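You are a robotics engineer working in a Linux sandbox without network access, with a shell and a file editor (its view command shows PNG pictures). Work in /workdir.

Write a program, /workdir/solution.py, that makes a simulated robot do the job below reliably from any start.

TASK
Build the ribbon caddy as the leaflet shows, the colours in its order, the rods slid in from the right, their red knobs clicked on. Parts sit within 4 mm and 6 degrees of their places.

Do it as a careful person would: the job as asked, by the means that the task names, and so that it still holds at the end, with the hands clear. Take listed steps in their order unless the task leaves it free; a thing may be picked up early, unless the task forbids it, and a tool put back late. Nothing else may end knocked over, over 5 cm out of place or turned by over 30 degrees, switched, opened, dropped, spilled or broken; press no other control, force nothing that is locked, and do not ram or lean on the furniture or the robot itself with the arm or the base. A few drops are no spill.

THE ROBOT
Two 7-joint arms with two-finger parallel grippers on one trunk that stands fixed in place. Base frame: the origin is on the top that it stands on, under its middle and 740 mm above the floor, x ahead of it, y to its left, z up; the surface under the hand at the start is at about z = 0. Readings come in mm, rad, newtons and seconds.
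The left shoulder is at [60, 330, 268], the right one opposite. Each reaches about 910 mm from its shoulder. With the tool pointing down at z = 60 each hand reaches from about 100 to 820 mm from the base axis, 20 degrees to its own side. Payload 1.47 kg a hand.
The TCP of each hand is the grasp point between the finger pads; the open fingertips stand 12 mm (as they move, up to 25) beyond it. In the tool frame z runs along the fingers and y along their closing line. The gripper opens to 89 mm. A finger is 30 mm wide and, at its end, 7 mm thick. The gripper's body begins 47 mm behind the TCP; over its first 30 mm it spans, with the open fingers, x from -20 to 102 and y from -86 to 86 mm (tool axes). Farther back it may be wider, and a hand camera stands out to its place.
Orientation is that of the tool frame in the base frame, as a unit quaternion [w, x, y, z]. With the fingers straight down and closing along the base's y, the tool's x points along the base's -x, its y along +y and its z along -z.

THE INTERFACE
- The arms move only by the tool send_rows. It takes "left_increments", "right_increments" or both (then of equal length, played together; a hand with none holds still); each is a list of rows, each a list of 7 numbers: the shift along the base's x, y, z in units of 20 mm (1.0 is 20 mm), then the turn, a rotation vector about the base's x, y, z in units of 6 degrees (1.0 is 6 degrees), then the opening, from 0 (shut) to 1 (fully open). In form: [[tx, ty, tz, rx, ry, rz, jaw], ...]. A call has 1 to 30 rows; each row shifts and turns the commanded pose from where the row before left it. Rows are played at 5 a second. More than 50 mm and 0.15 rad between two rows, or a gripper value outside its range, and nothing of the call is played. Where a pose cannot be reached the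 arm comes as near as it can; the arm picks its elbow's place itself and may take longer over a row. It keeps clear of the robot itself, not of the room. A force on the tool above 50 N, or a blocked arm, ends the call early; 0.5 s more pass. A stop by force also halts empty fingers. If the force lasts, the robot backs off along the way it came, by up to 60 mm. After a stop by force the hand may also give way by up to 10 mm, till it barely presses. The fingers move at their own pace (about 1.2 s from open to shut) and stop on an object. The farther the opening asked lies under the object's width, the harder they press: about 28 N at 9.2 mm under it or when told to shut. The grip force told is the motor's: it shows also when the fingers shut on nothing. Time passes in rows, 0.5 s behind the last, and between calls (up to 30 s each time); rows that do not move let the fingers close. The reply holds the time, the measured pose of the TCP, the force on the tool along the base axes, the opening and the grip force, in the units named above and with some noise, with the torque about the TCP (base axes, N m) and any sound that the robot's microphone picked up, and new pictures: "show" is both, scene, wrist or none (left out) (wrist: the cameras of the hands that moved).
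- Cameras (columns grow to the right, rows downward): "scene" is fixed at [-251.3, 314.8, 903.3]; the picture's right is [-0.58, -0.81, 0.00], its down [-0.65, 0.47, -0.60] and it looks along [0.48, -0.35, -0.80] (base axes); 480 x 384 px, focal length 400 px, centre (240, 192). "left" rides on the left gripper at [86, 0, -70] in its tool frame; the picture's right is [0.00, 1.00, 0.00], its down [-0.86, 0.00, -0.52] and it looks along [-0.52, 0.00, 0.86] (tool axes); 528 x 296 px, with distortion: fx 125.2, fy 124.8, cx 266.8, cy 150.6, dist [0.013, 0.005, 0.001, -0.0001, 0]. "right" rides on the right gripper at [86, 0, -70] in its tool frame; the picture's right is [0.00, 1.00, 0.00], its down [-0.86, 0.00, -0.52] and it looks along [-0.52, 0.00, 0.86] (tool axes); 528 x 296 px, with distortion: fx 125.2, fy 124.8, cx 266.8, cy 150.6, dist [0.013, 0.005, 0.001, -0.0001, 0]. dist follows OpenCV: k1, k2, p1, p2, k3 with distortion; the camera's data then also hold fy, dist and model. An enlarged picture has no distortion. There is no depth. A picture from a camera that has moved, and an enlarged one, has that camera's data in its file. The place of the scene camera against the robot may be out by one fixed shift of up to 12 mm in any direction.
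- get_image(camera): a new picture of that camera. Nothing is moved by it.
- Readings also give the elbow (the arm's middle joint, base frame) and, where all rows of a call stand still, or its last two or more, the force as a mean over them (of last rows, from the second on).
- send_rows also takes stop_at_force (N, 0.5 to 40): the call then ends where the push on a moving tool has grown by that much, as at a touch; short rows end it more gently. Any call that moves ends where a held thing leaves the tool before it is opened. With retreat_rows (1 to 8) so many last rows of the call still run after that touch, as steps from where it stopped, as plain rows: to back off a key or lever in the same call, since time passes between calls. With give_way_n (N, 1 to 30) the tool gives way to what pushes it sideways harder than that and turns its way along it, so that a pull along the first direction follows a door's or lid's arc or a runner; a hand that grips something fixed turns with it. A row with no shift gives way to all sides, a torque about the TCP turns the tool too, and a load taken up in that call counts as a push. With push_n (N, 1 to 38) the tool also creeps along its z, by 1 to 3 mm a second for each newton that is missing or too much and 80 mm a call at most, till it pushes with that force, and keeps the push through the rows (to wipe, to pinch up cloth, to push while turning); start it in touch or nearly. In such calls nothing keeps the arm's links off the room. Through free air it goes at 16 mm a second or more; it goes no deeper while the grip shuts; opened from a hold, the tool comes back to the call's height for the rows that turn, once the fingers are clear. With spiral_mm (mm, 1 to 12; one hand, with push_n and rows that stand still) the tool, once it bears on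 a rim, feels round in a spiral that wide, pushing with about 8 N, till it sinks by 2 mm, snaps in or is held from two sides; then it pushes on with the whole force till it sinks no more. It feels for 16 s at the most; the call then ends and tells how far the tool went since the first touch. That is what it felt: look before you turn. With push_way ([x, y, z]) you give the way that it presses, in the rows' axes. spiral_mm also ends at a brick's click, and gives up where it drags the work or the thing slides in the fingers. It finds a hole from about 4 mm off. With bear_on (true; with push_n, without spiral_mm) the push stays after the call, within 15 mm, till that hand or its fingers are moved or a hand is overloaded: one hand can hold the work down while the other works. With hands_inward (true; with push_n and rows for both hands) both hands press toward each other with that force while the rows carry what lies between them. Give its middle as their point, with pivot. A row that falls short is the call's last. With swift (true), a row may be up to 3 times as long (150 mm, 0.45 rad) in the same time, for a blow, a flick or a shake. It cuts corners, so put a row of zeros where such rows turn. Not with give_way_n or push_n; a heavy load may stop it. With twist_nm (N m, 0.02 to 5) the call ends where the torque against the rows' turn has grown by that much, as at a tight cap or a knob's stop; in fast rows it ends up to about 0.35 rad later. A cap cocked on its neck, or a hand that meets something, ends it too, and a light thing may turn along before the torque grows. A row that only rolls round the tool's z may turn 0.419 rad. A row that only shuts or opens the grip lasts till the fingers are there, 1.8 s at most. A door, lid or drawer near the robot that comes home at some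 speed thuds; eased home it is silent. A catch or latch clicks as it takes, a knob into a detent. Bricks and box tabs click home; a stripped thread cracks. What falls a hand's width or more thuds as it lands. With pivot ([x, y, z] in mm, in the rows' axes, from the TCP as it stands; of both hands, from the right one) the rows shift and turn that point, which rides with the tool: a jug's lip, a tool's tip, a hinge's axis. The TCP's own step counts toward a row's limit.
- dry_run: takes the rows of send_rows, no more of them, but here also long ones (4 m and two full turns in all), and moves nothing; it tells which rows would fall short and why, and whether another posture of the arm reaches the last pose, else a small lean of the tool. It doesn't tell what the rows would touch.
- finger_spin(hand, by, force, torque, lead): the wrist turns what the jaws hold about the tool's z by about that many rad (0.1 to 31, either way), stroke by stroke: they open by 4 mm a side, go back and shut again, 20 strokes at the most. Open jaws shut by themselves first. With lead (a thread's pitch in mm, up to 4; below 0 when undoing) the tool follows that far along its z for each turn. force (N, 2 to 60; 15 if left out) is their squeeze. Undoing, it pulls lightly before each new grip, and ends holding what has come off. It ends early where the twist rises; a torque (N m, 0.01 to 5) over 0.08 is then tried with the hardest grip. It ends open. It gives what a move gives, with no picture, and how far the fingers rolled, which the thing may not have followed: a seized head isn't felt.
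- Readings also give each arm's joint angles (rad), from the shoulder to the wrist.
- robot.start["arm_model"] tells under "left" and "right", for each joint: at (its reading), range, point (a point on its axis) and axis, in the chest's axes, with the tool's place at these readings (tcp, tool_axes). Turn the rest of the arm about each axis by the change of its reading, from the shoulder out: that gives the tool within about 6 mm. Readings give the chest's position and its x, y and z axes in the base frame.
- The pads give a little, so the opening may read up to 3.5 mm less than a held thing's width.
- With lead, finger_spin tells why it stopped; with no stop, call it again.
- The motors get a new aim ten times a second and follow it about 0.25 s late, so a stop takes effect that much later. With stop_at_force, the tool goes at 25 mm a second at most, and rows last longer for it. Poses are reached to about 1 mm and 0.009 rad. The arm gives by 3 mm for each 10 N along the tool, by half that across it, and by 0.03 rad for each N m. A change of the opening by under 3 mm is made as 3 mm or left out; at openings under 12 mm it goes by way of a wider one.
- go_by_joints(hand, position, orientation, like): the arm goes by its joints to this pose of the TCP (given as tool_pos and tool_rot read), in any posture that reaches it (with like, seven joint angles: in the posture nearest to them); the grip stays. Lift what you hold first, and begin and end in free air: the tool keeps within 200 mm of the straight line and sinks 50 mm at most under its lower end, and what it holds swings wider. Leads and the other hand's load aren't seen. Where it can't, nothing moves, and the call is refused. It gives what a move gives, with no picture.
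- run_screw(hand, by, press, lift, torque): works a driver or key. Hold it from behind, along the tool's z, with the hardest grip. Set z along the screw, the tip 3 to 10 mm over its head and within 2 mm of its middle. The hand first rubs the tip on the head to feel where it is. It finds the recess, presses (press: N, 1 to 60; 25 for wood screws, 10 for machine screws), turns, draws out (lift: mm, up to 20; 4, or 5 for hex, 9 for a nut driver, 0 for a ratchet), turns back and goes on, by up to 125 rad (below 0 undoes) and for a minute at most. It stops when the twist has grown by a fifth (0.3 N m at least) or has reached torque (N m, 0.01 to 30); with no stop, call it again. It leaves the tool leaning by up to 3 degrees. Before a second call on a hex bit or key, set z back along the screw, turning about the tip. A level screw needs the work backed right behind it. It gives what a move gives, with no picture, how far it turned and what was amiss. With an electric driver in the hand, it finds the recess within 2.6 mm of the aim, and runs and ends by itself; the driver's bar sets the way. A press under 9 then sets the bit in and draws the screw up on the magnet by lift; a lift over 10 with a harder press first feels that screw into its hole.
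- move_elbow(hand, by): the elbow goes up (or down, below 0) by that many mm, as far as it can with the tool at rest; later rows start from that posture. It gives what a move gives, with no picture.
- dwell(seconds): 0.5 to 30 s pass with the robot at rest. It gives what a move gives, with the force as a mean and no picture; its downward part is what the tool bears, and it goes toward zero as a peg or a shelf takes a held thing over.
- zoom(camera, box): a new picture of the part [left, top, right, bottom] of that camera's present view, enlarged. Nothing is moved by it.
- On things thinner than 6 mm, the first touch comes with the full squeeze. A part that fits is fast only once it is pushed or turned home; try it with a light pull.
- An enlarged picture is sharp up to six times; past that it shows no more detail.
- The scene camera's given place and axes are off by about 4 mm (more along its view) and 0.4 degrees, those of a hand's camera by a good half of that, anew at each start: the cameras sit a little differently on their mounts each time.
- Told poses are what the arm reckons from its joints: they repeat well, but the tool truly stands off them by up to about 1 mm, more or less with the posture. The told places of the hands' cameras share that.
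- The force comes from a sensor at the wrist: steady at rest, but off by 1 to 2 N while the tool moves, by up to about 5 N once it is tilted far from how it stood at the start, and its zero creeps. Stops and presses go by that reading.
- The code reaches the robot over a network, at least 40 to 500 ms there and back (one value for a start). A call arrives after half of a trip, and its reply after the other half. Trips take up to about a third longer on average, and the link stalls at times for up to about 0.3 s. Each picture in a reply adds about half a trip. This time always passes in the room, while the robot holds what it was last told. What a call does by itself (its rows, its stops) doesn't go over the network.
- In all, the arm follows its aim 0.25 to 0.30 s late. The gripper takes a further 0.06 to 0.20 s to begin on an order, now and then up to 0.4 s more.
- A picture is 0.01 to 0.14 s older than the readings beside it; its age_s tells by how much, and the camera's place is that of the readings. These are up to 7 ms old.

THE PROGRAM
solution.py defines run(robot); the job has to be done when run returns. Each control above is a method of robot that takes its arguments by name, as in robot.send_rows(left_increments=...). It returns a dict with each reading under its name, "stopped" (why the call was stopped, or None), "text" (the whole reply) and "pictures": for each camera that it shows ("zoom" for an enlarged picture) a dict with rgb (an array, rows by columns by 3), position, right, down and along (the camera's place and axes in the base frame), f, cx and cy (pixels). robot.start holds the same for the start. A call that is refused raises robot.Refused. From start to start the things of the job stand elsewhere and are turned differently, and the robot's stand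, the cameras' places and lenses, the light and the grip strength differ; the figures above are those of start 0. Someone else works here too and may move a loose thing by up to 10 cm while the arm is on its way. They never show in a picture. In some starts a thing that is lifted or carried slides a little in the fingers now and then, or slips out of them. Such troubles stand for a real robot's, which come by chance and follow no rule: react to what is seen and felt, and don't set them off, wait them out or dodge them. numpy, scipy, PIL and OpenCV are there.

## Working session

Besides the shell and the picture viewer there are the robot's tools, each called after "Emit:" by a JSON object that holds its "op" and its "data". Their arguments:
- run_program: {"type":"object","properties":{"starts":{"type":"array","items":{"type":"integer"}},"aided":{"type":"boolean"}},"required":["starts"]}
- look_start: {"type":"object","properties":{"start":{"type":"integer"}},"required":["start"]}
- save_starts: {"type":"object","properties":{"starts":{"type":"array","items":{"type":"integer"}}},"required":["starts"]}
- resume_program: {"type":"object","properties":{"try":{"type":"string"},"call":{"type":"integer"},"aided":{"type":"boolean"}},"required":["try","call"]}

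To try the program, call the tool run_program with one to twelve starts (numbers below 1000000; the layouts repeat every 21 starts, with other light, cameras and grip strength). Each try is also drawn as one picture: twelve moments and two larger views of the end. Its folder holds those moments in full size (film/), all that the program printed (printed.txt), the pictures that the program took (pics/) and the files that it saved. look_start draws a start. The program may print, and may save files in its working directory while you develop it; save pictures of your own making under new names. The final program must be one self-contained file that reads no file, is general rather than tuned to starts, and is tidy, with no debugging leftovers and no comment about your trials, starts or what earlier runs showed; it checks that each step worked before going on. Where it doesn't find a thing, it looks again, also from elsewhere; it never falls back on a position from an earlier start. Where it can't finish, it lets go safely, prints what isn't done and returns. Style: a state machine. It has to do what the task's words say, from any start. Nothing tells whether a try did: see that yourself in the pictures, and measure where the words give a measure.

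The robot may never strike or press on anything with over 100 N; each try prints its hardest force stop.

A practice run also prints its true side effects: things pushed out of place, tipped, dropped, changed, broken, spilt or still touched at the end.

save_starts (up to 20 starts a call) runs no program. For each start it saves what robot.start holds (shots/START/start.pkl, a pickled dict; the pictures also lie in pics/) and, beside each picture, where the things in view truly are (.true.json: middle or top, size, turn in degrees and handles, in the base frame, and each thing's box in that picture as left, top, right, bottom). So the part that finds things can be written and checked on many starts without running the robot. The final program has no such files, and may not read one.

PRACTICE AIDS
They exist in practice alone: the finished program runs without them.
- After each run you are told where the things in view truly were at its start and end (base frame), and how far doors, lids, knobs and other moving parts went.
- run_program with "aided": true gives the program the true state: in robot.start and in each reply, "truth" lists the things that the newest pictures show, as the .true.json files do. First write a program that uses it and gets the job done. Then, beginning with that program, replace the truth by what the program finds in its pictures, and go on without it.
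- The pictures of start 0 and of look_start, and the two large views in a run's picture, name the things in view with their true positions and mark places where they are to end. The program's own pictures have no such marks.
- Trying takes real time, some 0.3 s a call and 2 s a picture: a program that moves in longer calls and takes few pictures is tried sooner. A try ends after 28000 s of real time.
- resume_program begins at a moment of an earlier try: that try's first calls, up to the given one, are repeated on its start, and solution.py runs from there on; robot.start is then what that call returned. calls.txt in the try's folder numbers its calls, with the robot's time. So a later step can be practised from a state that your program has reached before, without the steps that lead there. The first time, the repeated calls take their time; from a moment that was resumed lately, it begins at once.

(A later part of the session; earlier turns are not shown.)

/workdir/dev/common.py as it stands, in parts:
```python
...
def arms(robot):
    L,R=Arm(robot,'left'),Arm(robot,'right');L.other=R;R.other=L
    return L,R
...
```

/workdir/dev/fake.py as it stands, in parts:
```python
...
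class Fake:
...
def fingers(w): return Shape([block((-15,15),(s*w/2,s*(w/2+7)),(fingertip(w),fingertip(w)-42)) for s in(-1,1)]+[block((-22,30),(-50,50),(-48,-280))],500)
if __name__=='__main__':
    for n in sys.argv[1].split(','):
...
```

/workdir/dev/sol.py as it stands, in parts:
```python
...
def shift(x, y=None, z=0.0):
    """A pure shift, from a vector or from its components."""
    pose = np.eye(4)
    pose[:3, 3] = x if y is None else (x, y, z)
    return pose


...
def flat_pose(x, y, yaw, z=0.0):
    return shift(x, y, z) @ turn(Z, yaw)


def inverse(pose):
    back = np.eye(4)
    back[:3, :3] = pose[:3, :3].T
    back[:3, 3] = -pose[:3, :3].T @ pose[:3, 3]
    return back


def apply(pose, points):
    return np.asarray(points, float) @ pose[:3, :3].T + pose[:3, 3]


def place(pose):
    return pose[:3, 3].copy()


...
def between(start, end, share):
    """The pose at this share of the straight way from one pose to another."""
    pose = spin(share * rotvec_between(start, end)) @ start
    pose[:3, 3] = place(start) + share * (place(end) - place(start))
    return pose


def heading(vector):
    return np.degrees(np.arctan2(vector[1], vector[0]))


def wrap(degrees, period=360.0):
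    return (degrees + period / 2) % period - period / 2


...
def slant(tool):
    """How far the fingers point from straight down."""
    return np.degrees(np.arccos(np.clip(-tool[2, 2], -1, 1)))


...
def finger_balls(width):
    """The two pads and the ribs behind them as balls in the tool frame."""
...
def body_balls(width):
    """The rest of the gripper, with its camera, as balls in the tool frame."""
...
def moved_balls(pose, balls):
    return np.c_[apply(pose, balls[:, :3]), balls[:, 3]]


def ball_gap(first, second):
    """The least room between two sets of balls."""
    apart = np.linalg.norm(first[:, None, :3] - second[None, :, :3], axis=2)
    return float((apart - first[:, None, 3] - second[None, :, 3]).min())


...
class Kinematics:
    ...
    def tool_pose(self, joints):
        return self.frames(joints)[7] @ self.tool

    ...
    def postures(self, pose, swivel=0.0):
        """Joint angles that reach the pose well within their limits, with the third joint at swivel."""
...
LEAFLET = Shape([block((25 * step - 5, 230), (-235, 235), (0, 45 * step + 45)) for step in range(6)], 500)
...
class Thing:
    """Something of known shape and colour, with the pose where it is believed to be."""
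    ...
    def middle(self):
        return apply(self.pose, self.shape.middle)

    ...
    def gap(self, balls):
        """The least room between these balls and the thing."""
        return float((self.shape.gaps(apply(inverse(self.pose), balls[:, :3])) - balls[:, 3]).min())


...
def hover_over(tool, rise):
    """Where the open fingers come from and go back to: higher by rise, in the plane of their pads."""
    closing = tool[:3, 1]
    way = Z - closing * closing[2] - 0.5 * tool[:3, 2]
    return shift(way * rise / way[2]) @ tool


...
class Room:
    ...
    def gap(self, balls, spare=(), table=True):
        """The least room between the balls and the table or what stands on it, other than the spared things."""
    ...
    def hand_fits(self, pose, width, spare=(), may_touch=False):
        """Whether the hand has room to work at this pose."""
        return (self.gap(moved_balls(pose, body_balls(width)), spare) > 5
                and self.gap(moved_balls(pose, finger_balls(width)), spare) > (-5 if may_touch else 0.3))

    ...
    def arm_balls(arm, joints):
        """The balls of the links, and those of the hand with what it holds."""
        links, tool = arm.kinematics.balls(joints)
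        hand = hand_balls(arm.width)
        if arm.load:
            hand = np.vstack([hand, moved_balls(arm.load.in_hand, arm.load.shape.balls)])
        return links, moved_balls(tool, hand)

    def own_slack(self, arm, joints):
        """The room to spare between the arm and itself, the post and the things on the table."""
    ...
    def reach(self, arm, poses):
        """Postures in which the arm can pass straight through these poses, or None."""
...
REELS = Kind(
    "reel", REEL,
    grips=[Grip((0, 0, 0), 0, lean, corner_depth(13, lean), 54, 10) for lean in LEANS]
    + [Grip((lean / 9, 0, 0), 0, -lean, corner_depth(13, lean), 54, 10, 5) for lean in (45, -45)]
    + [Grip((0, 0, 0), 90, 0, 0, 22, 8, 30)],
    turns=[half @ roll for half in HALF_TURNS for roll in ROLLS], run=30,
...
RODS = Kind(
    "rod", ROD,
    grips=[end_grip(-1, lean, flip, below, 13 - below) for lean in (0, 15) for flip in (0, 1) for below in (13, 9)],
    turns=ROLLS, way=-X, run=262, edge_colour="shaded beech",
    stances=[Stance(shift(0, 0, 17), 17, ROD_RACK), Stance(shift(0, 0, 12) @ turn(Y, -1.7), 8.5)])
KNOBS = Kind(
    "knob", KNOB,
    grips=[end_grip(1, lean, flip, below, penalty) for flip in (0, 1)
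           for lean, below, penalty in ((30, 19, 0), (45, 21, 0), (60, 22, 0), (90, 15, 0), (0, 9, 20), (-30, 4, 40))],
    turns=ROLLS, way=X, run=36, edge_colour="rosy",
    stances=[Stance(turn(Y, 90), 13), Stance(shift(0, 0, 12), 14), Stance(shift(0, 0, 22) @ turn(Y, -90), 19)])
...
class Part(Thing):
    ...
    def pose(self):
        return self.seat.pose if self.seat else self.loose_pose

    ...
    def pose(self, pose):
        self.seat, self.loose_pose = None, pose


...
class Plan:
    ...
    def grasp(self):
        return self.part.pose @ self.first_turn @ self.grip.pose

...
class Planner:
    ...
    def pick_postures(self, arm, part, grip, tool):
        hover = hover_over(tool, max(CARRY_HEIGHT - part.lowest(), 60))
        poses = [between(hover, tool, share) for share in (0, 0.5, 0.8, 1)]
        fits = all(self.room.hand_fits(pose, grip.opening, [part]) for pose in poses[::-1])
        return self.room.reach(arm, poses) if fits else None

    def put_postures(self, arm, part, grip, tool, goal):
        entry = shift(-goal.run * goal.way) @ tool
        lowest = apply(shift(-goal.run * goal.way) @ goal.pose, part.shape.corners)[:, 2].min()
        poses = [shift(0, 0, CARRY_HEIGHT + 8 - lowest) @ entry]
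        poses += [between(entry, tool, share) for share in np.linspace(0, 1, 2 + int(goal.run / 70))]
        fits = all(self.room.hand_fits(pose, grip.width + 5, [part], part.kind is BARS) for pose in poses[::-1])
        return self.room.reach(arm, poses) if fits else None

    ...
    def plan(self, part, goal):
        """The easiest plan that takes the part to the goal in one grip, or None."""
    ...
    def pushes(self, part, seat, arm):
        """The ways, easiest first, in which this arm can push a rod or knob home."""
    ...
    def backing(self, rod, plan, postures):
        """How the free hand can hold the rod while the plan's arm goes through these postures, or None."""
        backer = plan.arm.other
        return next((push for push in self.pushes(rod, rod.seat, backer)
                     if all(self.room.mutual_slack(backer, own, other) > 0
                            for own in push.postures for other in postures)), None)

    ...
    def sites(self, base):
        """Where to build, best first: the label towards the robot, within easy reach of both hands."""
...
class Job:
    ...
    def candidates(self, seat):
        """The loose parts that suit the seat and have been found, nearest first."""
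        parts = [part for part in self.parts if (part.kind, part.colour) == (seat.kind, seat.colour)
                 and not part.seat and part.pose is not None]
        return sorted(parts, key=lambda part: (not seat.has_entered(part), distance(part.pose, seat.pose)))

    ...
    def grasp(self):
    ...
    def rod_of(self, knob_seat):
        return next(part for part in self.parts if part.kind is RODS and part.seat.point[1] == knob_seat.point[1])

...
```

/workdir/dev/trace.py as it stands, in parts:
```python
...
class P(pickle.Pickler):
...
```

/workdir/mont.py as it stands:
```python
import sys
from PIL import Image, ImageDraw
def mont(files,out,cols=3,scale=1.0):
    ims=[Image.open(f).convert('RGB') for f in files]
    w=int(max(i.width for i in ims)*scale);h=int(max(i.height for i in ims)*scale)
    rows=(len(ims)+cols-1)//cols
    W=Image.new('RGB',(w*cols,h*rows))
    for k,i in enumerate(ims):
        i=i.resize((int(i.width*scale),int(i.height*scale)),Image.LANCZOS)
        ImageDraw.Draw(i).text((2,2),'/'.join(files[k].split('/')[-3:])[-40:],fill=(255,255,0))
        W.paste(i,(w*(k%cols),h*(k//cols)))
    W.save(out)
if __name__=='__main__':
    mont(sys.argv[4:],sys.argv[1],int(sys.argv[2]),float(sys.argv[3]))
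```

```bash
cd /workdir && for s in 8 10; do echo == $s; grep "PLAN\|TEXT\|feel.* 5 N short [1-9][0-9]\|feel.* 10 N\|slide search" runs/029_start$s/log.txt | cut -c1-110,150-240 | grep -v "PLAN.*reel"; done; grep -A8 "PLAN slotted" runs/029_start10/log.txt | grep confirm;  grep "measure" runs/029_start10/log.txt | tail -23 | cut -c1-220 | awk 'NR<6||NR>20'
```

```text
== 8
  PLAN end panel [ 221. -107.   41.] -> left panel [244. 193.  12.] right grip 0 slant 0/0 [ 0.95 -0.34  0.   0.    1.88 -0.    0.79  1.38]
  PLAN end panel [ 223. -155.   41.] -> right panel [212. -23.  12.] left grip 0 slant 0/0 [1.25 0.37 0.   2.0.55 -0.    0.58  1.02]
   slide search cpu 3 [ 0.2  -0.44 -0.15 -0.01  0.2   0.01]
   slide search cpu 4 [ 0.63 -0.4   0.42 -0.    0.46 -0.01]
   feel left 5 N short 16.1 off [  1.47   0.11 -16.11   0.39   0.69   0.23] F [-0.6 -4.1 -0.6] w 53.6
   TEXT 324 send_rows  ['the left tool went since the first touch: [-1.0, -2.4, -0.5]']
   slide search cpu 4 [ 0.34 -0.54 -0.21  0.03  1.32 -0.25]
   slide search cpu 5 [-0.17  0.18  1.17 -0.    0.35  0.05]
   slide search cpu 5 [-0.04 -0.48 -0.31 -0.    0.47 -0.03]
   TEXT 455 send_rows  ['the left tool went since the first touch: [-3.4, 3.2, -0.3]']
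  PLAN rod [ 405. -198.   18.] -> back rod [248. -29.  53.] right grip 0 slant 0/30 [ 0.01 -0.01  0.    2.75  0.49 0.98 2.12]
   slide search cpu 6 [ 0.87 -0.62  0.97  0.   -0.35 -0.13]
== 10
  PLAN base [203.  72.  22.] -> spot [275.  65.   0.] left grip 3 slant 0/0 [ 0.98 -0.09  0.    2.76 -0.    0.   0.49  2.38]
  PLAN end panel [ 286. -146.   41.] -> left panel [275. 174.  12.] right grip 0 slant 0/0 [ 0.68 -0.27  0.     1.91 0.   0.78 1.17]
  PLAN end panel [ 284. -194.   41.] -> right panel [275. -45.  12.] right grip 0 slant 0/0 [ 0.55 -0.39  0.   0.    2.65 -0.    0.57  0.93]
   slide search cpu 4 [ 0.64  0.48  0.47 -0.02 -0.34  0.04]
   slide search cpu 3 [1.19 0.54 0.64 0.   1.3  0.02]
   slide search cpu 4 [-0.22  0.21  1.71 -0.02 -0.58  0.03]
   slide search cpu 4 [ 1.    0.62  0.54  0.    0.43 -0.16]
   slide search cpu 5 [-0.7   0.29 -1.18  0.    0.35 -0.  ]
   feel left 5 N short 15.1 off [  1.69  -0.22 -15.11  -0.31   0.2    0.02] F [-0.2 -3.  -0.3] w 53.4
   TEXT 466 send_rows  ['the left tool went since the first touch: [-1.6, 0.7, -0.1]']
  PLAN rod [ 417. -188.   18.] -> back rod [312. -48.  52.] right grip 0 slant 0/0 [0.04 0.06 0.   2.67 0.   0   0.55  2.39]
   slide search cpu 6 [ 0.89 -0.46  0.65 -0.   -0.07 -0.22]
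  PLAN rod [ 473. -188.   17.] -> front rod [233. -49.  52.] right grip 0 slant 0/15 [0.03 0.2  0.   2.47 0.  .3   0.76  2.23]
   slide search cpu 6 [ 2.42  0.36  1.27 -0.   -0.42  0.14]
  PLAN knob [ 349. -289.   11.] -> back knob [314. 180.  52.] left grip 7 slant 45/45 [ 1.01  0.81  0.    1.91 2.88  1.16  0.88  0.53]
   slide search cpu 8 [ 0.49 -0.12  0.63 -0.02 -0.03 -0.03]
   feel left 10 N short 1.3 off [ 0.82  0.81 -1.07  0.13  0.06 -0.28] F [-0.1  6.8  0.1] w 23.8
   TEXT 618 send_rows  ['heard: snap']
  PLAN knob [ 249. -365.   11.] -> front knob [235. 181.  52.] left grip 7 slant 45/47 [ 1.09  0.99  0.    1.3  2.99  0.94  1.01  0.79]
   slide search cpu 7 [ 0.39 -0.53  0.35 -0.   -0.01 -0.01]
   feel left 10 N short 1.7 off [ 0.52  0.05 -1.97 -0.32 -0.01  0.25] F [-0.1  7.9 -0.6] w 23.8
   TEXT 687 send_rows  ['heard: snap']
  PLAN slotted bar [478. 338.  12.] -> back bar [354.  64.  28.] left grip 15 slant 0/0 [-0.06  0.19  0.    2..56 0.   0.57 2.26]
   slide search cpu 5 [-0.19 -0.55  1.08  0.02  0.19 -0.24]
  PLAN slotted bar [420. 359.  12.] -> front bar [193.  67.  28.] left grip 15 slant 0/0 [-0.03  0.04  0.    2    2.8  -0.    0.55 -0.45]
   slide search cpu 5 [-0.25  0.51  1.05 -0.19 -0.34 -0.1 ]
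   feel left 5 N short 14.8 off [ -0.01   0.66 -14.78  -0.15  -0.13  -0.03] F [-0.5  0.1 -0.1] w 10.1
   TEXT 750 send_rows stopped in row 10 (left hand): it sank and bears again, or is held from two sides; the c'the left tool went since the first touch: [-0.1, 0.0, -6.5]']
   confirm slotted bar 0.99 fill 0.97 [-1.11 -0.9  -0.04  0.    0.   -0.11] d 123
   confirm slotted bar 0.98 fill 0.95 [-0.15  0.14  0.   -0.   -0.    0.01] d 124
   confirm base 0.91 fill 0.84 [-0.86 -0.41  0.12  0.    0.    0.6 ] d 125
   confirm slotted bar 1.00 fill 0.97 [-0.45 -0.43 -0.03 -0.    0.   -0.11] d 130
   confirm slotted bar 0.99 fill 0.94 [ 0.14  0.11  0.01 -0.    0.    0.  ] d 131
   confirm base 0.91 fill 0.47 [ 0.05  0.85  0.12 -0.   -0.   -0.13] d 132
   measure base 0.97 [ 0.19  0.38 -0.11 -0.    0.07 -0.57] part 0.94 fill 0.82 [ 0.08 -0.17 -0.52 -0.04 -0.1   0.08] rel [ 0.99 80.73 74.14] d [126, 127]
   measure base 0.94 [ 0.32 -0.31 -0.17  0.   -0.   -0.16] part 0.99 fill 0.98 [-0.24 -0.02  0.27 -0.05 -0.    0.16] rel [-0.77 80.29 28.44] d [128, 129]
   measure base 0.97 [ 0.07 -0.26  0.16 -0.01  0.02  0.21] part 0.64 fill 0.56 [-0.11  0.22  0.14 -0.12  0.15 -0.15] rel [ -0.18 -79.55  74.34] d [133, 134]
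   TEXT 750 send_rows stopped in row 10 (left hand): it sank and bears again, or is held from two sides; the commanded pose is now the measured one ['the left tool went since the first touch: [-0.1, 0.0, -6.5]']
   measure base 1.00 [-0.19 -0.35 -0.05  0.01  0.    0.2 ] part 0.96 fill 0.95 [ 0.95 -0.19  0.25 -0.53  0.89  0.11] rel [  0.85 -79.84  28.32] d [135, 136]
   measure base 0.97 [-0.01 -0.07 -0.   -0.   -0.   -0.01] part 1.00 fill 0.86 [-0.21  0.81  0.31  0.07 -0.45 -0.14] rel [-115.21   39.87   52.81] d [167, 168]
   measure base 0.97 [ 0.13  1.07  0.03  0.01  0.01 -0.11] part 0.46 fill 0.54 [-2.56  1.68  0.48  0.39 -0.83  0.1 ] rel [ -2.54 -79.39  28.46] d [169, 170]
   measure base 0.97 [-0.1  -0.92 -0.07  0.    0.02 -0.13] part 0.62 fill 0.80 [ 0.47 -0.88 -1.06 -0.78  0.12  0.05] rel [ 0.38 80.04 27.01] d [171, 172]
```

```bash
cd /workdir && for s in 10 8; do grep -A5 "PLAN.*reel" runs/029_start$s/log.txt | grep -v "^\[\|^--" | cut -c1-150; done | awk 'NR<=44'; R=runs/029_start; python3 mont.py /tmp/m.png 2 0.55 ${R}10/d074.jpg ${R}10/d075.jpg ${R}8/d029.jpg ${R}8/d030.jpg ${R}0/d183.jpg ${R}0/d170.jpg ${R}10/d134.jpg ${R}10/d169.jpg
```

```text
  PLAN blue reel [205. 337.  31.] -> blue reel [314. 140.  51.] left grip 2 slant 21/15 [-0.54  0.16  0.    2.67 -2.83 -0.65 -2.07] [ 0.75 -0.05  0.  
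   confirm blue reel 0.92 fill 0.99 [-0.11  0.99  0.05 -0.   -0.   -0.22] d 18
   confirm blue reel 0.96 fill 0.99 [-0.06 -0.    0.08  0.    0.    0.1 ] d 19
   feel left 8 N short 0.4 off [-0.03  0.43 -0.45  0.15 -0.15 -0.21] F [-0.5  0.4  0. ] w 63.6
  PLAN purple reel [353. 343.  31.] -> purple reel [314. 102.  51.] left grip 0 slant 0/0 [-0.04 -0.17  0.    2.88 -0.    0.43  1.58] [ 0.73 -0.09  0.
   confirm purple reel 0.83 fill 0.99 [ 0.05 -0.33  0.03  0.    0.   -0.14] d 25
   confirm purple reel 0.93 fill 1.00 [ 0.2  -0.05  0.07 -0.    0.    0.06] d 26
   feel left 8 N short 0.9 off [ 0.16 -0.17 -0.87 -0.16 -0.    0.18] F [-0.1  0.   0.1] w 64.4
  PLAN pink reel [179. 422.  31.] -> pink reel [314.  65.  51.] left grip 0 slant 0/0 [-0.07 -0.16 -0.5   2.85  2.96 -0.44 -1.67] [ 0.81 -0.01  0.    
   confirm pink reel 0.77 fill 0.99 [-0.18 -4.48  0.06  0.   -0.   -0.22] d 32
   confirm pink reel 0.98 fill 0.99 [-0.04 -0.1   0.1   0.   -0.    0.18] d 33
   feel left 8 N short 0.3 off [ 0.23  0.31 -0.34 -0.36 -0.3   0.44] F [-0.5 -0.2  0. ] w 63.6
  PLAN white reel [348. 430.  32.] -> white reel [314.  26.  51.] left grip 0 slant 0/0 [-0.33 -0.13  0.    2.84 -0.    0.44 -1.84] [ 0.87  0.07  0.  
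   confirm white reel 0.77 fill 0.88 [-0.58  0.16  0.05 -0.   -0.   -1.08] d 39
   confirm white reel 0.91 fill 0.76 [ 0.01 -0.17  0.02 -0.   -0.    0.2 ] d 40
   feel left 8 N short 0.1 off [-0.25 -0.34 -0.07  0.   -0.    0.21] F [-0.4 -0.2 -0.2] w 63.6
  PLAN black reel [217. 296.  31.] -> black reel [314. -12.  51.] right grip 0 slant 15/0 [ 1.25  0.97  0.    1.12  0.22  1.22 -0.72] [ 0.9   0.1   0.
   confirm black reel 0.70 fill 0.86 [ 0.56 -3.25  0.04  0.    0.   -0.64] d 46
   confirm black reel 0.76 fill 0.83 [ 0.36  0.08  0.13 -0.    0.    0.01] d 47
   feel right 8 N short -0.1 off [ 0.7   0.43  0.14 -0.03 -0.07  0.03] F [-0.3  0.5  0.1] w 64.0
  PLAN red reel [351. 387.  31.] -> red reel [237. 141.  51.] left grip 0 slant 0/0 [-0.19 -0.16  0.    2.86 -0.    0.43  1.43] [ 0.82 -0.38  0.    2.
   confirm red reel 0.77 fill 0.99 [ 0.21  0.84  0.02 -0.   -0.   -0.34] d 53
   confirm red reel 0.81 fill 0.98 [ 0.11  0.33  0.04 -0.   -0.   -0.13] d 54
   feel left 8 N short 0.1 off [-0.1  -0.95 -0.11 -0.09  0.24 -0.2 ] F [-0.6 -0.2  0.2] w 63.6
  PLAN orange reel [192. 380.  31.] -> orange reel [236. 103.  51.] left grip 2 slant 21/15 [-0.71  0.19  0.    2.63 -2.92 -0.68 -2.14] [ 1.   -0.12  
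   confirm orange reel 0.75 fill 0.94 [-0.86  6.07  0.04 -0.   -0.    0.43] d 60
   confirm orange reel 0.76 fill 0.95 [ 0.59  0.2   0.05  0.   -0.    0.07] d 61
   cpu 13
  PLAN yellow reel [355. 299.  31.] -> yellow reel [236.  65.  51.] left grip 0 slant 0/0 [ 0.11 -0.15  0.    2.86 -0.    0.43 -1.41] [ 0.98 -0.16  0.
   confirm yellow reel 0.87 fill 0.98 [-0.65 -2.12  0.07 -0.   -0.   -0.48] d 67
   confirm yellow reel 0.82 fill 0.98 [ 0.16  0.05  0.07 -0.   -0.    0.13] d 68
   feel left 8 N short 0.7 off [-0.01 -0.32 -0.71  0.01 -0.49 -0.35] F [-0.4 -0.1  0.3] w 64.4
  PLAN green reel [167. 464.  31.] -> green reel [236.  27.  51.] left grip 0 slant 15/0 [-0.77 -0.46  0.    3.08 -0.17  0.77 -1.91] [ 1.04 -0.06  0. 
   confirm green reel 0.23 fill 0.95 [ -0.81 -10.36  -0.03  -0.     0.    -9.23] d 74
  !! APPROACH the green reel is not where it had been seen
  PLAN green reel [156. 458.  31.] -> green reel [236.  26.  51.] left grip 1 slant 15/15 [-1.28  0.1   0.    2.67 -2.87 -0.6   0.38] [ 1.06 -0.15  0.
   confirm green reel 0.81 fill 0.97 [-0.08 -0.45  0.01 -0.   -0.    0.14] d 75
   confirm green reel 0.84 fill 0.98 [-0.06  0.27  0.04 -0.   -0.   -0.04] d 76
   feel left 8 N short -0.0 off [-0.63 -0.16 -0.07  0.08  0.08 -0.18] F [-0.4 -0.1  0.2] w 63.6
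  PLAN teal reel [345. 474.  31.] -> teal reel [236. -12.  51.] left grip 0 slant 0/0 [-0.47 -0.08  0.    2.79 -0.    0.44 -1.99] [ 1.1   0.04  0.    
   confirm teal reel 0.79 fill 0.98 [ 0.51  0.04  0.01 -0.    0.   -0.32] d 82
   confirm teal reel 0.76 fill 0.98 [-0.04  0.01  0.04  0.    0.    0.02] d 83
   feel left 8 N short -0.0 off [-0.43 -0.18 -0.    0.16  0.   -0.05] F [-0.4  0.   0.2] w 63.6
  PLAN blue reel [218. 331.  31.] -> blue reel [277. 154.  51.] left grip 2 slant 15/15 [-0.69 -0.11  0.    2.91 -2.58 -0.48 -2.38] [ 0.81 -0.18  0.  
```

View /tmp/m.png

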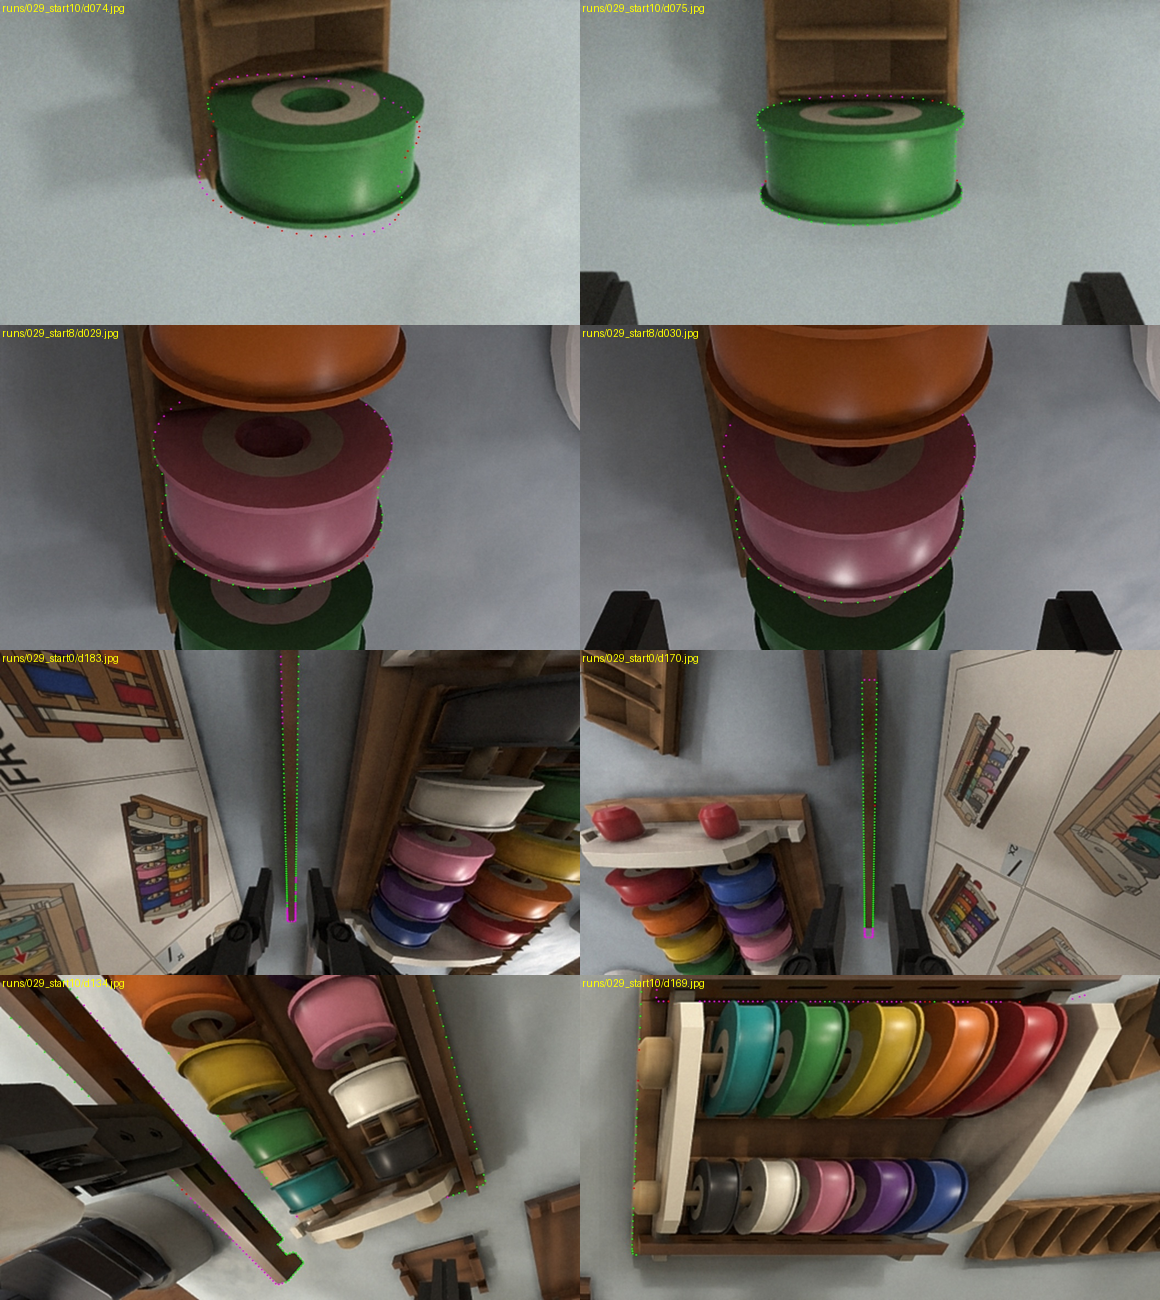

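```bash
cd /workdir && for s in 3 10; do cp runs/029_start$s/layout.pkl dev/layouts/$s.pkl; done; sed -n 60,140p dev/fake.py; cat > dev/plan_all.py <<'E'
"""planning only: python3 dev/plan_all.py 1,2"""
import sys,time
src=open('/workdir/dev/fake.py').read().split("if __name__")[0];exec(src)
np.set_printoptions(precision=2,suppress=True,linewidth=200)
def setup(n,seed=0):
    f=Fake(n,seed);j=Job(f);j.base.pose=f.base.pose;P=f.parts[1:]
    for p in j.parts:
        q=next(q for q in P if (q.kind,q.colour)==(p.kind,p.colour));P.remove(q);p.pose=q.pose
        if p.holder.shape: p.holder.pose=p.pose
    j.room.furniture=[Thing('leaflet',LEAFLET,pose=shift(525,f.yc,0))]
    for a in j.room.arms: a.joints=a.parked;a.pose=a.kinematics.tool_pose(a.parked);a.width=30
    return j
def show(p):
    return '%s%d/%.0f/%.0f'%(p.arm.side[0],p.part.kind.grips.index(p.grip),slant(p.grasp()),slant(p.goal.pose@p.last_turn@p.grip.pose))
def go(n):
    t0=time.time();j=setup(n);pl=j.planner;out=[]
    for spot in pl.sites(j.base,*([j.parts,j.seats] if pl.sites.__code__.co_argcount>2 else [])):
        if spot.pose is j.base.pose: out.append('stay');break
        p=pl.plan(j.base,spot)
        if p: out.append(show(p));j.base.pose=spot.pose;break
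    else: out.append('NO SITE')
    out.append('%s %.0f (%.0fs)'%(place(j.base.pose)[:2].round(),heading(j.base.pose[:3,0]),time.time()-t0))
    for seat in j.seats:
        parts=j.candidates(seat);t1=time.time()
        p=next(filter(None,(m(q,seat) for m in (pl.plan,pl.relay) for q in parts)),None);s=''
        if p and p.goal is not seat: s=show(p)+'>';p.part.pose=p.goal.pose;p=pl.plan(p.part,seat)
        part=p.part if p else parts[0];s+=show(p) if p else 'FAIL(%s)'%seat.name
        if seat.kind is RODS:
            part.pose=shift(-85*seat.way)@seat.pose;u=next((u for a in j.room.arms[::-1] for u in pl.pushes(part,seat,a)),None)
            s+='+%s'%(u.choice[2][:2],) if u else '+NOPUSH'
        if seat.kind is KNOBS:
            if p and not pl.backing(j.rod_of(seat),p,p.put_postures[1:]): s+='+NOBACK'
            part.pose=shift(-4*seat.way)@seat.pose
            if not any(pl.backing(j.rod_of(seat),u,u.postures) for u in pl.pushes(part,seat,j.room.left)): s+='+NOCLICK'
        part.seat=seat;out.append(s.replace(' ','')+('(%.0fs)'%(time.time()-t1) if time.time()-t1>5 else ''))
    print(n,' '.join(out),'%.0fs'%(time.time()-t0),flush=True)
if __name__=='__main__':
    for n in sys.argv[1].split(','): go(int(n))
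E
(python3 dev/plan_all.py 0,1,2,3,4,5,6,7,8,9 > /tmp/pa.txt 2>&1 &) ; timeout 560 python3 dev/plan_all.py 10,11,12,13,14,15,16,17,18,19 > /tmp/pb.txt 2>&1; cat /tmp/pa.txt /tmp/pb.txt
```

```text
    def go_by_joints(s,hand,position,orientation,like):
        a=s.A[hand];a.joints=np.array(like);a.pose=a.kinematics.tool_pose(a.joints);s.t+=3
        if a.load and s.grips in s.events: s.reply();s.drop(a,s.events.pop(s.grips))
        return s.reply()
    def send_rows(s,stop_at_force=None,**k):
        text=''
        for h,a in s.A.items():
            rows=k.get(h+'_increments')
            if rows is None: continue
            s.t+=len(rows)/5+.7;T=a.pose.copy();way=np.sum(rows,0)[:3]*20
            cut=1
            if stop_at_force and a.load:
                for q in [x.pose for x in leaflet_seats(s.base) if x.kind is a.load.kind]:
                    d=(place(q)-place(a.load.pose))@unit(way)
                    if np.linalg.norm(place(a.load.pose)+d*unit(way)-place(q))<3 and -1<d<np.linalg.norm(way) and way@(s.base.pose[:3,:3]@a.load.kind.way)>0: cut=d/np.linalg.norm(way)
                lo=a.load.lowest()-4*(a.load is s.base)
                if lo+way[2]<0: cut=-lo/way[2]
            for r in rows:
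                p=place(T)+20*np.array(r[:3])*cut;T=spin(np.radians(6*np.array(r[3:6])))@T;T[:3,3]=p
                q=a.kinematics._converge(a.joints,T)
                if q is None or (q<a.kinematics.limits[:,0]).any() or (q>a.kinematics.limits[:,1]).any(): print('FAKE short',q);break
                a.joints,a.pose=q,T.copy()
            s.reply();w=rows[-1][6]*88.9
            if a.load:
                if w>a.width+1: a.load=None;a.width=w
            else:
                if w<a.width-3:
                    for p in s.parts:
                        pts=block(np.linspace(-14,14,8),np.arange(-a.width/2,a.width/2,.5),fingertip(a.width-10)-np.linspace(1,38,12));m=p.shape.holds(apply(inverse(p.pose)@a.pose,pts))
                        if m.any():
                            y=pts[m,1];w=y.max()-y.min()+.25;a.load=p;a.rel=shift(0,-(y.max()+y.min())/2)@inverse(a.pose)@p.pose;s.grips+=1;break
                a.width=w
                for q in leaflet_seats(s.base) if w<1 else []:
                    for p in s.parts:
                        if p.kind is q.kind and q.has_entered(p):
                            end=min(apply(p.pose,p.shape.corners*X),key=q.way.dot);c=max(apply(a.pose,[(15,0,24.2),(-15,0,24.2)]),key=q.way.dot);d=(c-end)@q.way
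                            if d>0 and np.linalg.norm(c-end-d*q.way)<12:
                                sh=q.shortfall(p);p.pose=shift(-max(sh-d,0)*q.way)@q.pose
                                if d>=sh and q.kind is KNOBS: text='heard: snap'
        return s.reply(text=text)
    def zoom(s,camera,box):
        a=s.A[camera];C=a.pose@a.told_mount;k=528/(box[2]-box[0]);L=a.lens;f,cx,cy=L['f']*k,(L['cx']-box[0])*k,(L['cy']-box[1])*k
        v,u=np.mgrid[0:296,0:528];eye=place(C);rays=np.stack([(u+.5-cx)/f,(v+.5-cy)/f,np.ones(u.shape)],-1)@C[:3,:3].T*1000
        depth=np.where(rays[...,2]<0,-eye[2]/np.minimum(rays[...,2],-1e-6),50);g=eye+rays*depth[...,None]
        im=np.where(((abs(g[...,1]-s.yc)<600)&(g[...,0]>-75)&(g[...,0]<725))[...,None],RGB['table'],RGB['floor'])
        label=Thing('l',LABEL,'red',s.base.pose)
        for t in s.parts+s.fixed+[label]+[Thing('g',fingers(round(b.width)),'black',b.pose) for b in s.A.values()]:
            c=apply(inverse(C),t.corners())
            if c[:,2].max()<1: continue
            px=f*c[:,:2]/np.maximum(c[:,2:],1)+(cx,cy);lo=np.clip(px.min(0),0,(528,296)).astype(int);hi=np.clip(px.max(0)+1,0,(528,296)).astype(int)
            w=np.s_[lo[1]:hi[1],lo[0]:hi[0]]
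            if not depth[w].size: continue
            h=t.hit(eye,eye+rays[w].reshape(-1,3)).reshape(depth[w].shape);m=h<depth[w];depth[w][m]=h[m];im[w][m]=RGB[t.colour]
        im=cv2.GaussianBlur(im,(0,0),0.7).astype(np.uint8)
        return dict(stopped=None,text='',pictures=dict(zoom=dict(rgb=im,position=eye,right=C[:3,0],down=C[:3,1],along=C[:3,2],f=f,cx=cx,cy=cy)))
LABEL=Shape([block((-25,25),(-95.2,-94),(8,20))],50)
@functools.cache
def fingers(w): return Shape([block((-15,15),(s*w/2,s*(w/2+7)),(fingertip(w),fingertip(w)-42)) for s in(-1,1)]+[block((-22,30),(-50,50),(-48,-280))],500)
if __name__=='__main__':
    for n in sys.argv[1].split(','):
        n=int(n);seed=int(sys.argv[2]) if len(sys.argv)>2 else 0;d=f'/tmp/fake/{n}';os.system(f'rm -rf {d}; mkdir -p {d}');os.chdir(d);t0=time.time()
        r=Fake(n,seed);runpy.run_path('/workdir/solution.py')['run'](r)
        bad=[x.name for x in leaflet_seats(r.base) if not any(p.kind is x.kind and p.colour==x.colour and distance(p.pose,x.pose)<3 for p in r.parts)]
        print('layout',n,'robot s',round(r.t),'real',round(time.time()-t0),'base',place(r.base.pose).round(),round(heading(r.base.pose[:3,0])),'missing',bad,flush=True)
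0 r2/0/0 [ 305. -130.] -90 (6s) r0/0/0 r2/15/15 r9/0/0 r0/0/0 r0/15/0 r0/0/0 r9/15/0 l0/0/0 r0/0/0 l0/0/0 l0/15/0 l0/0/0 r0/0/0+(0,0) r0/0/15+(15,0) r3/0/0>l2/30/61(11s) r2/30/30>l2/30/61(13s) r15/0/0 l15/0/0 38s
1 r3/0/0 [305.  20.] -90 (6s) r1/15/15 r2/15/15 r0/15/0 l0/0/0 FAIL(pinkreel)(451s) l0/0/0 r0/15/0 r0/0/0 l1/15/15 r0/0/0 l9/30/0 l0/0/0 r2/0/0+(0,0) r2/0/15+(0,0) l7/45/45 l6/60/33 l15/0/0 l15/0/0 471s
2 l3/0/0 [260. 170.] -90 (4s) l2/15/15 r0/0/0 l0/15/0 l0/0/0 l0/15/0 l0/0/0 l0/0/0 l2/15/15 l1/15/15 l0/0/0 l0/0/0 l0/0/0 r2/0/0+(0,0) r0/0/15+(0,0) l7/45/45 l7/45/47 l1/0/0 l17/15/15 14s
3 r1/0/0 [245. 125.] -90 (4s) l2/15/15 l0/0/0 l1/15/15 l0/0/0 l0/15/0 l0/0/0 l1/15/15 l1/15/15 l1/15/15 r0/0/0 l0/0/0 l0/0/0 r2/0/0+(0,0) r1/0/15+(0,0) l7/45/45 l6/60/33 l15/0/0 l15/0/0 14s
10 l3/0/0 [275.  65.] -90 (5s) r0/0/0 r0/0/0 l0/0/0 l0/0/0 l0/0/0 l0/0/0 r0/15/0 l0/0/0 l2/21/15 l0/0/0 l0/15/0 l0/0/0 r0/0/0+(0,0) r0/0/15+(0,0) l7/45/45 l6/60/30 l1/0/0 l15/0/0 17s
11 r3/0/0 [230.  50.] -105 (5s) l0/0/0 l2/15/15 l1/15/15 l0/0/0 l1/15/15 l0/0/0 r0/0/0 l0/0/0 l0/15/0 l0/0/0 l0/15/0 l0/0/0 r3/0/60+(15,0)(13s) FAIL(frontrod)+(0,15)(152s) l7/45/45 l7/45/47 l1/0/0 l15/0/0 179s
12 r1/0/0 [290. -10.] -90 (5s) l0/0/0 l0/0/0 r0/15/0 l0/0/0 r0/15/0 l0/0/0 r0/15/0 l0/0/0 r0/15/0 l0/0/0 r0/15/0 l0/0/0 r2/0/0+(0,0) r2/0/15+(15,0) l7/45/45 r3/0/0>l2/30/60(9s) l15/0/0 l15/0/0 23s
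13 r2/0/0 [ 260. -145.] -90 (7s) r2/15/15 r2/15/15 r0/0/0 l0/0/0 l0/15/0 r0/0/0 r0/15/0 l0/0/0 l0/15/0 l0/0/0 l9/30/0(6s) r2/15/15 r2/0/0+(0,0) r2/0/15+(0,0) r3/0/0>l7/45/45(11s) r3/0/0>l7/45/45(7s) l15/0/0 l15/0/0 39s
14 r3/0/0 [365. -40.] -75 (6s) l0/0/0 r1/15/15 l1/15/15 l0/0/0 l0/0/0 r0/0/0 r0/15/0 r0/0/0 r0/15/0 r0/0/0 l0/0/0 r0/0/0 r2/0/0+(0,0) r2/0/0+(0,0) l7/45/45 r3/0/0>l2/30/61(10s) l15/0/0 l15/0/0 23s
15 r3/0/0 [230.  35.] -90 (4s) r1/15/15 l2/15/15 l1/15/15 l0/0/0 l0/0/0 l0/0/0 r0/15/0 r0/0/0 r0/15/0 r0/0/0 l1/15/15 l0/0/0 r0/0/15+(0,0) r4/15/33+(15,0) l7/45/47 r3/0/0>l2/30/61(11s) l15/0/0 l1/0/0 31s
```

```bash
cd /workdir && pkill -f plan_all; tail -n +5 /tmp/pa.txt; cat > /tmp/t2.py <<'E'
__name__='x';exec(open('/workdir/dev/plan_all.py').read())
for n in range(20):
    j=setup(n);o=[]
    for p in j.parts:
        d=[np.linalg.norm((p.middle()-a.kinematics.shoulder)[:2]) for a in j.room.arms]
        if min(d)<165: o.append('%s %s d%.0f/%.0f ax%.0f'%(p.name.split()[0],p.middle()[:2].round(),*d,wrap(heading(p.pose[:3,0])-heading(p.middle()-j.room.arms[np.argmin(d)].kinematics.shoulder),180)))
    print(n,'; '.join(o))
j=setup(1);p=next(p for p in j.parts if p.colour=='pink');R=j.room;a=R.left
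res=[]
for gi,g in enumerate(p.kind.grips):
    for k,t in enumerate(p.kind.turns):
        T=p.pose@t@g.pose
        if slant(T)<66:
            fit_=R.hand_fits(T,g.opening,[p])
            for a in R.arms:
              for sw in (0,.5,-.5,1,-1):
                for q in a.kinematics.postures(T,sw):
                    links,hand=R.arm_balls(a,q)
                    res.append((round(R.own_slack(a,q)),a.side,gi,round(slant(T)),fit_,round(ball_gap(hand,links[0])),round(ball_gap(hand,a.other.kinematics.links[0])),q))
for r in sorted(res,key=lambda r:-r[0])[:25]: print(r)
E
python3 /tmp/t2.py
```

```text
0 green [107. 175.] d162/507 ax-10
1 blue [164. 215.] d155/555 ax-48; pink [173. 302.] d116/642 ax-83; orange [168. 259.] d130/599 ax-63; green [178. 347.] d119/687 ax76
2 black [199. 382.] d148/725 ax72; knob [  75. -196.] d526/135 ax-57
3 
4 green [176. 229.] d154/571 ax-47
5 blue [211. 318.] d152/666 ax-80; pink [202. 405.] d161/749 ax68; orange [207. 362.] d150/708 ax84
6 pink [216. 279.] d164/629 ax89
7 pink [106. 200.] d138/532 ax19; green [ 79. 235.] d97/565 ax27; knob [ 113. -452.] d784/133 ax67
8 blue [218. 331.] d158/680 ax-67; pink [184. 412.] d148/752 ax80; orange [201. 372.] d147/716 ax-83; green [166. 452.] d162/789 ax65
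9 knob [ 118. -412.] d744/100 ax61
10 blue [205. 337.] d145/683 ax-76; pink [179. 422.] d151/761 ax70; black [217. 296.] d161/645 ax-60; orange [192. 380.] d141/722 ax86
11 
12 pink [224. 314.] d165/665 ax76; orange [209. 272.] d160/620 ax-89
13 pink [120. 182.] d160/516 ax-16; green [116. 226.] d118/559 ax-22; knob [ 113. -452.] d784/133 ax67
14 pink [205. 302.] d148/648 ax-83; orange [203. 258.] d160/605 ax-67; green [208. 346.] d149/692 ax80
15 blue [194. 294.] d139/638 ax-74; pink [192. 382.] d142/724 ax69; black [194. 250.] d156/595 ax-58; orange [193. 338.] d133/681 ax88; green [192. 426.] d163/767 ax55
16 slotted [161. 422.] d137/759 ax50
17 pink [194. 253.] d155/599 ax-63; green [196. 297.] d140/642 ax-79
18 blue [185. 376.] d133/717 ax84; black [195. 334.] d135/678 ax-78; orange [174. 419.] d145/758 ax66Traceback (most recent call last):
  File "/tmp/t2.py", line 3, in <module>
    j=setup(n);o=[]
  File "<string>", line 8, in setup
StopIteration
```

```bash
cd /workdir && sed -i 's/for n in range(20)/for n in range(0)/' /tmp/t2.py; python3 /tmp/t2.py; python3 - <<'E'
__name__='x';exec(open('/workdir/dev/plan_all.py').read())
for p in Fake(19,0).parts: print(p.name,p.middle().round(),round(heading(p.pose[:3,0])))
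E
```

```text
(31, 'right', 9, 60, False, 520, 51, array([1.05, 1.28, 0.  , 0.79, 0.92, 1.64, 0.94]))
(31, 'right', 9, 60, False, 520, 51, array([0.84, 1.32, 0.5 , 0.83, 0.47, 1.5 , 1.06]))
(31, 'right', 9, 60, False, 520, 51, array([ 1.23,  1.33, -0.5 ,  0.77,  1.36,  1.81,  0.87]))
(31, 'right', 9, 60, False, 520, 51, array([ 0.67,  1.47,  1.  ,  0.84, -0.04,  1.45,  1.25]))
(31, 'right', 9, 60, False, 520, 51, array([ 1.37,  1.46, -1.  ,  0.77,  1.83,  2.  ,  0.88]))
(31, 'right', 9, 60, False, 520, 51, array([ 1.05,  1.28,  0.  ,  0.79,  0.92,  1.64, -2.21]))
(31, 'right', 9, 60, False, 520, 51, array([ 0.84,  1.32,  0.5 ,  0.83,  0.47,  1.5 , -2.08]))
(31, 'right', 9, 60, False, 520, 51, array([ 1.23,  1.33, -0.5 ,  0.77,  1.36,  1.81, -2.27]))
(31, 'right', 9, 60, False, 520, 51, array([ 0.67,  1.47,  1.  ,  0.84, -0.04,  1.45, -1.9 ]))
(31, 'right', 9, 60, False, 520, 51, array([ 1.36,  1.46, -1.  ,  0.77,  1.84,  2.  , -2.26]))
(30, 'right', 9, 45, False, 521, 50, array([1.12, 1.06, 0.  , 1.06, 0.74, 1.4 , 0.96]))
(30, 'right', 9, 45, False, 521, 50, array([0.85, 1.11, 0.5 , 1.09, 0.31, 1.28, 1.13]))
(30, 'right', 9, 45, False, 521, 50, array([ 1.37,  1.12, -0.5 ,  1.03,  1.14,  1.59,  0.85]))
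(30, 'right', 9, 45, False, 521, 50, array([ 0.62,  1.31,  1.  ,  1.1 , -0.22,  1.26,  1.37]))
(30, 'right', 9, 45, False, 521, 50, array([ 1.56,  1.29, -1.  ,  1.02,  1.57,  1.82,  0.81]))
(30, 'right', 9, 45, True, 521, 50, array([ 1.12,  1.06,  0.  ,  1.06,  0.74,  1.4 , -2.19]))
(30, 'right', 9, 45, True, 521, 50, array([ 0.85,  1.11,  0.5 ,  1.09,  0.31,  1.28, -2.01]))
(30, 'right', 9, 45, True, 521, 50, array([ 1.37,  1.12, -0.5 ,  1.03,  1.14,  1.59, -2.29]))
(30, 'right', 9, 45, True, 521, 50, array([ 0.62,  1.31,  1.  ,  1.1 , -0.22,  1.26, -1.77]))
(30, 'right', 9, 45, True, 521, 50, array([ 1.56,  1.29, -1.  ,  1.02,  1.57,  1.82, -2.33]))
(28, 'right', 9, 30, False, 520, 48, array([1.21, 0.91, 0.  , 1.24, 0.55, 1.19, 1.06]))
(28, 'right', 9, 30, False, 520, 48, array([0.89, 0.97, 0.5 , 1.26, 0.11, 1.11, 1.27]))
(28, 'right', 9, 30, False, 520, 48, array([ 1.51,  0.98, -0.5 ,  1.2 ,  0.94,  1.36,  0.91]))
(28, 'right', 9, 30, False, 520, 48, array([ 0.63,  1.19,  1.  ,  1.25, -0.43,  1.16,  1.55]))
(24, 'left', 9, 60, False, 51, 520, array([0.15, 0.29, 0.  , 2.54, 0.04, 1.36, 0.01]))
base [ 222. -124.   22.] -159
end panel [ 234. -360.   40.] 100
slotted bar [496. 351.  12.] 166
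end panel [ 243. -407.   40.] 100
slotted bar [475. 136.  12.] 89
red reel [385. 166.  31.] -98
orange reel [119. 153.  31.] -64
yellow reel [373.  79.  31.] -98
green reel [ 80. 232.  31.] -64
teal reel [397. 253.  31.] -98
blue reel [138. 113.  31.] -64
purple reel [379. 122.  31.] -98
pink reel [391. 209.  31.] -98
rod [ 405. -434.   17.] -80
rod [ 460. -424.   17.] -80
knob [ 304. -490.   11.] 0
knob [ 113. -452.   11.] 0
```

```bash
cd /workdir && python3 - <<'E'
__name__='x';exec(open('/workdir/dev/plan_all.py').read())
f=Fake(19,0);L=[(p.kind.name,'white' if p.colour=='pink' else p.colour,p.pose) for p in f.parts]
L+=[('reel','black',flat_pose(157.5,73.5,-64,31)),('reel','pink',flat_pose(99.5,192.5,-64,31))]
pickle.dump((f.yc,L),open('dev/layouts/19.pkl','wb'))
j=setup(1);p=next(p for p in j.parts if p.colour=='pink');R=j.room
for q in j.parts:
    if q.kind is REELS and q.middle()[0]<200: print(q.name,apply(inverse(p.pose),q.middle()))
g=p.kind.grips[9]
for k,t in enumerate(p.kind.turns):
    T=p.pose@t@g.pose
    if slant(T)<66 and T[0,2]<0.01:
        hover = hover_over(T, 104);poses = [between(hover, T, share) for share in (0, 0.5, 0.8, 1)]
        print(round(slant(T)),[(round(R.gap(moved_balls(P,body_balls(30)),[p]),1),round(R.gap(moved_balls(P,finger_balls(30)),[p]),1)) for P in poses],[[bool(R.reach(a,[P])) for P in poses] for a in R.arms],[bool(j.planner.pick_postures(a,p,g,T)) for a in R.arms])
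E
```

```text
blue reel [87.43  0.31  0.11]
pink reel [0. 0. 0.]
black reel [131.01   1.29  -0.02]
orange reel [43.66  0.02 -0.04]
green reel [-44.51  -0.26   0.13]
0 [(116.1, 78.5), (64.1, 28.6), (33.0, 7.3), (12.3, 4.7)] [[False, False, False, False], [False, False, False, False]] [False, False]
60 [(39.9, 75.3), (-11.7, 20.9), (-19.1, 4.6), (-27.0, -0.4)] [[True, True, True, True], [False, True, True, True]] [False, False]
45 [(70.8, 74.9), (17.5, 21.9), (-13.8, 4.8), (-16.1, 2.2)] [[True, True, True, True], [True, True, True, True]] [False, False]
30 [(102.2, 75.2), (49.5, 23.2), (17.9, 5.6), (-1.9, 4.6)] [[True, True, True, True], [False, False, True, True]] [False, False]
15 [(115.8, 76.3), (64.0, 25.8), (32.8, 6.6), (12.1, 4.6)] [[True, True, False, False], [False, False, False, False]] [False, False]
0 [(116.1, 78.5), (64.1, 28.6), (33.0, 7.3), (12.3, 4.7)] [[False, False, False, False], [False, False, False, False]] [False, False]
15 [(115.8, 76.3), (64.0, 25.8), (32.8, 6.6), (12.1, 4.6)] [[False, False, False, False], [False, False, False, False]] [False, False]
30 [(115.6, 75.2), (63.4, 23.2), (32.4, 5.6), (12.2, 4.6)] [[True, False, False, False], [False, False, False, False]] [False, False]
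45 [(110.8, 74.9), (58.6, 21.9), (27.7, 4.8), (7.6, 2.2)] [[False, True, True, True], [False, False, False, True]] [False, False]
60 [(82.4, 75.3), (27.5, 20.9), (-4.1, 4.6), (-17.5, -0.4)] [[False, False, True, False], [False, True, True, True]] [False, False]
```

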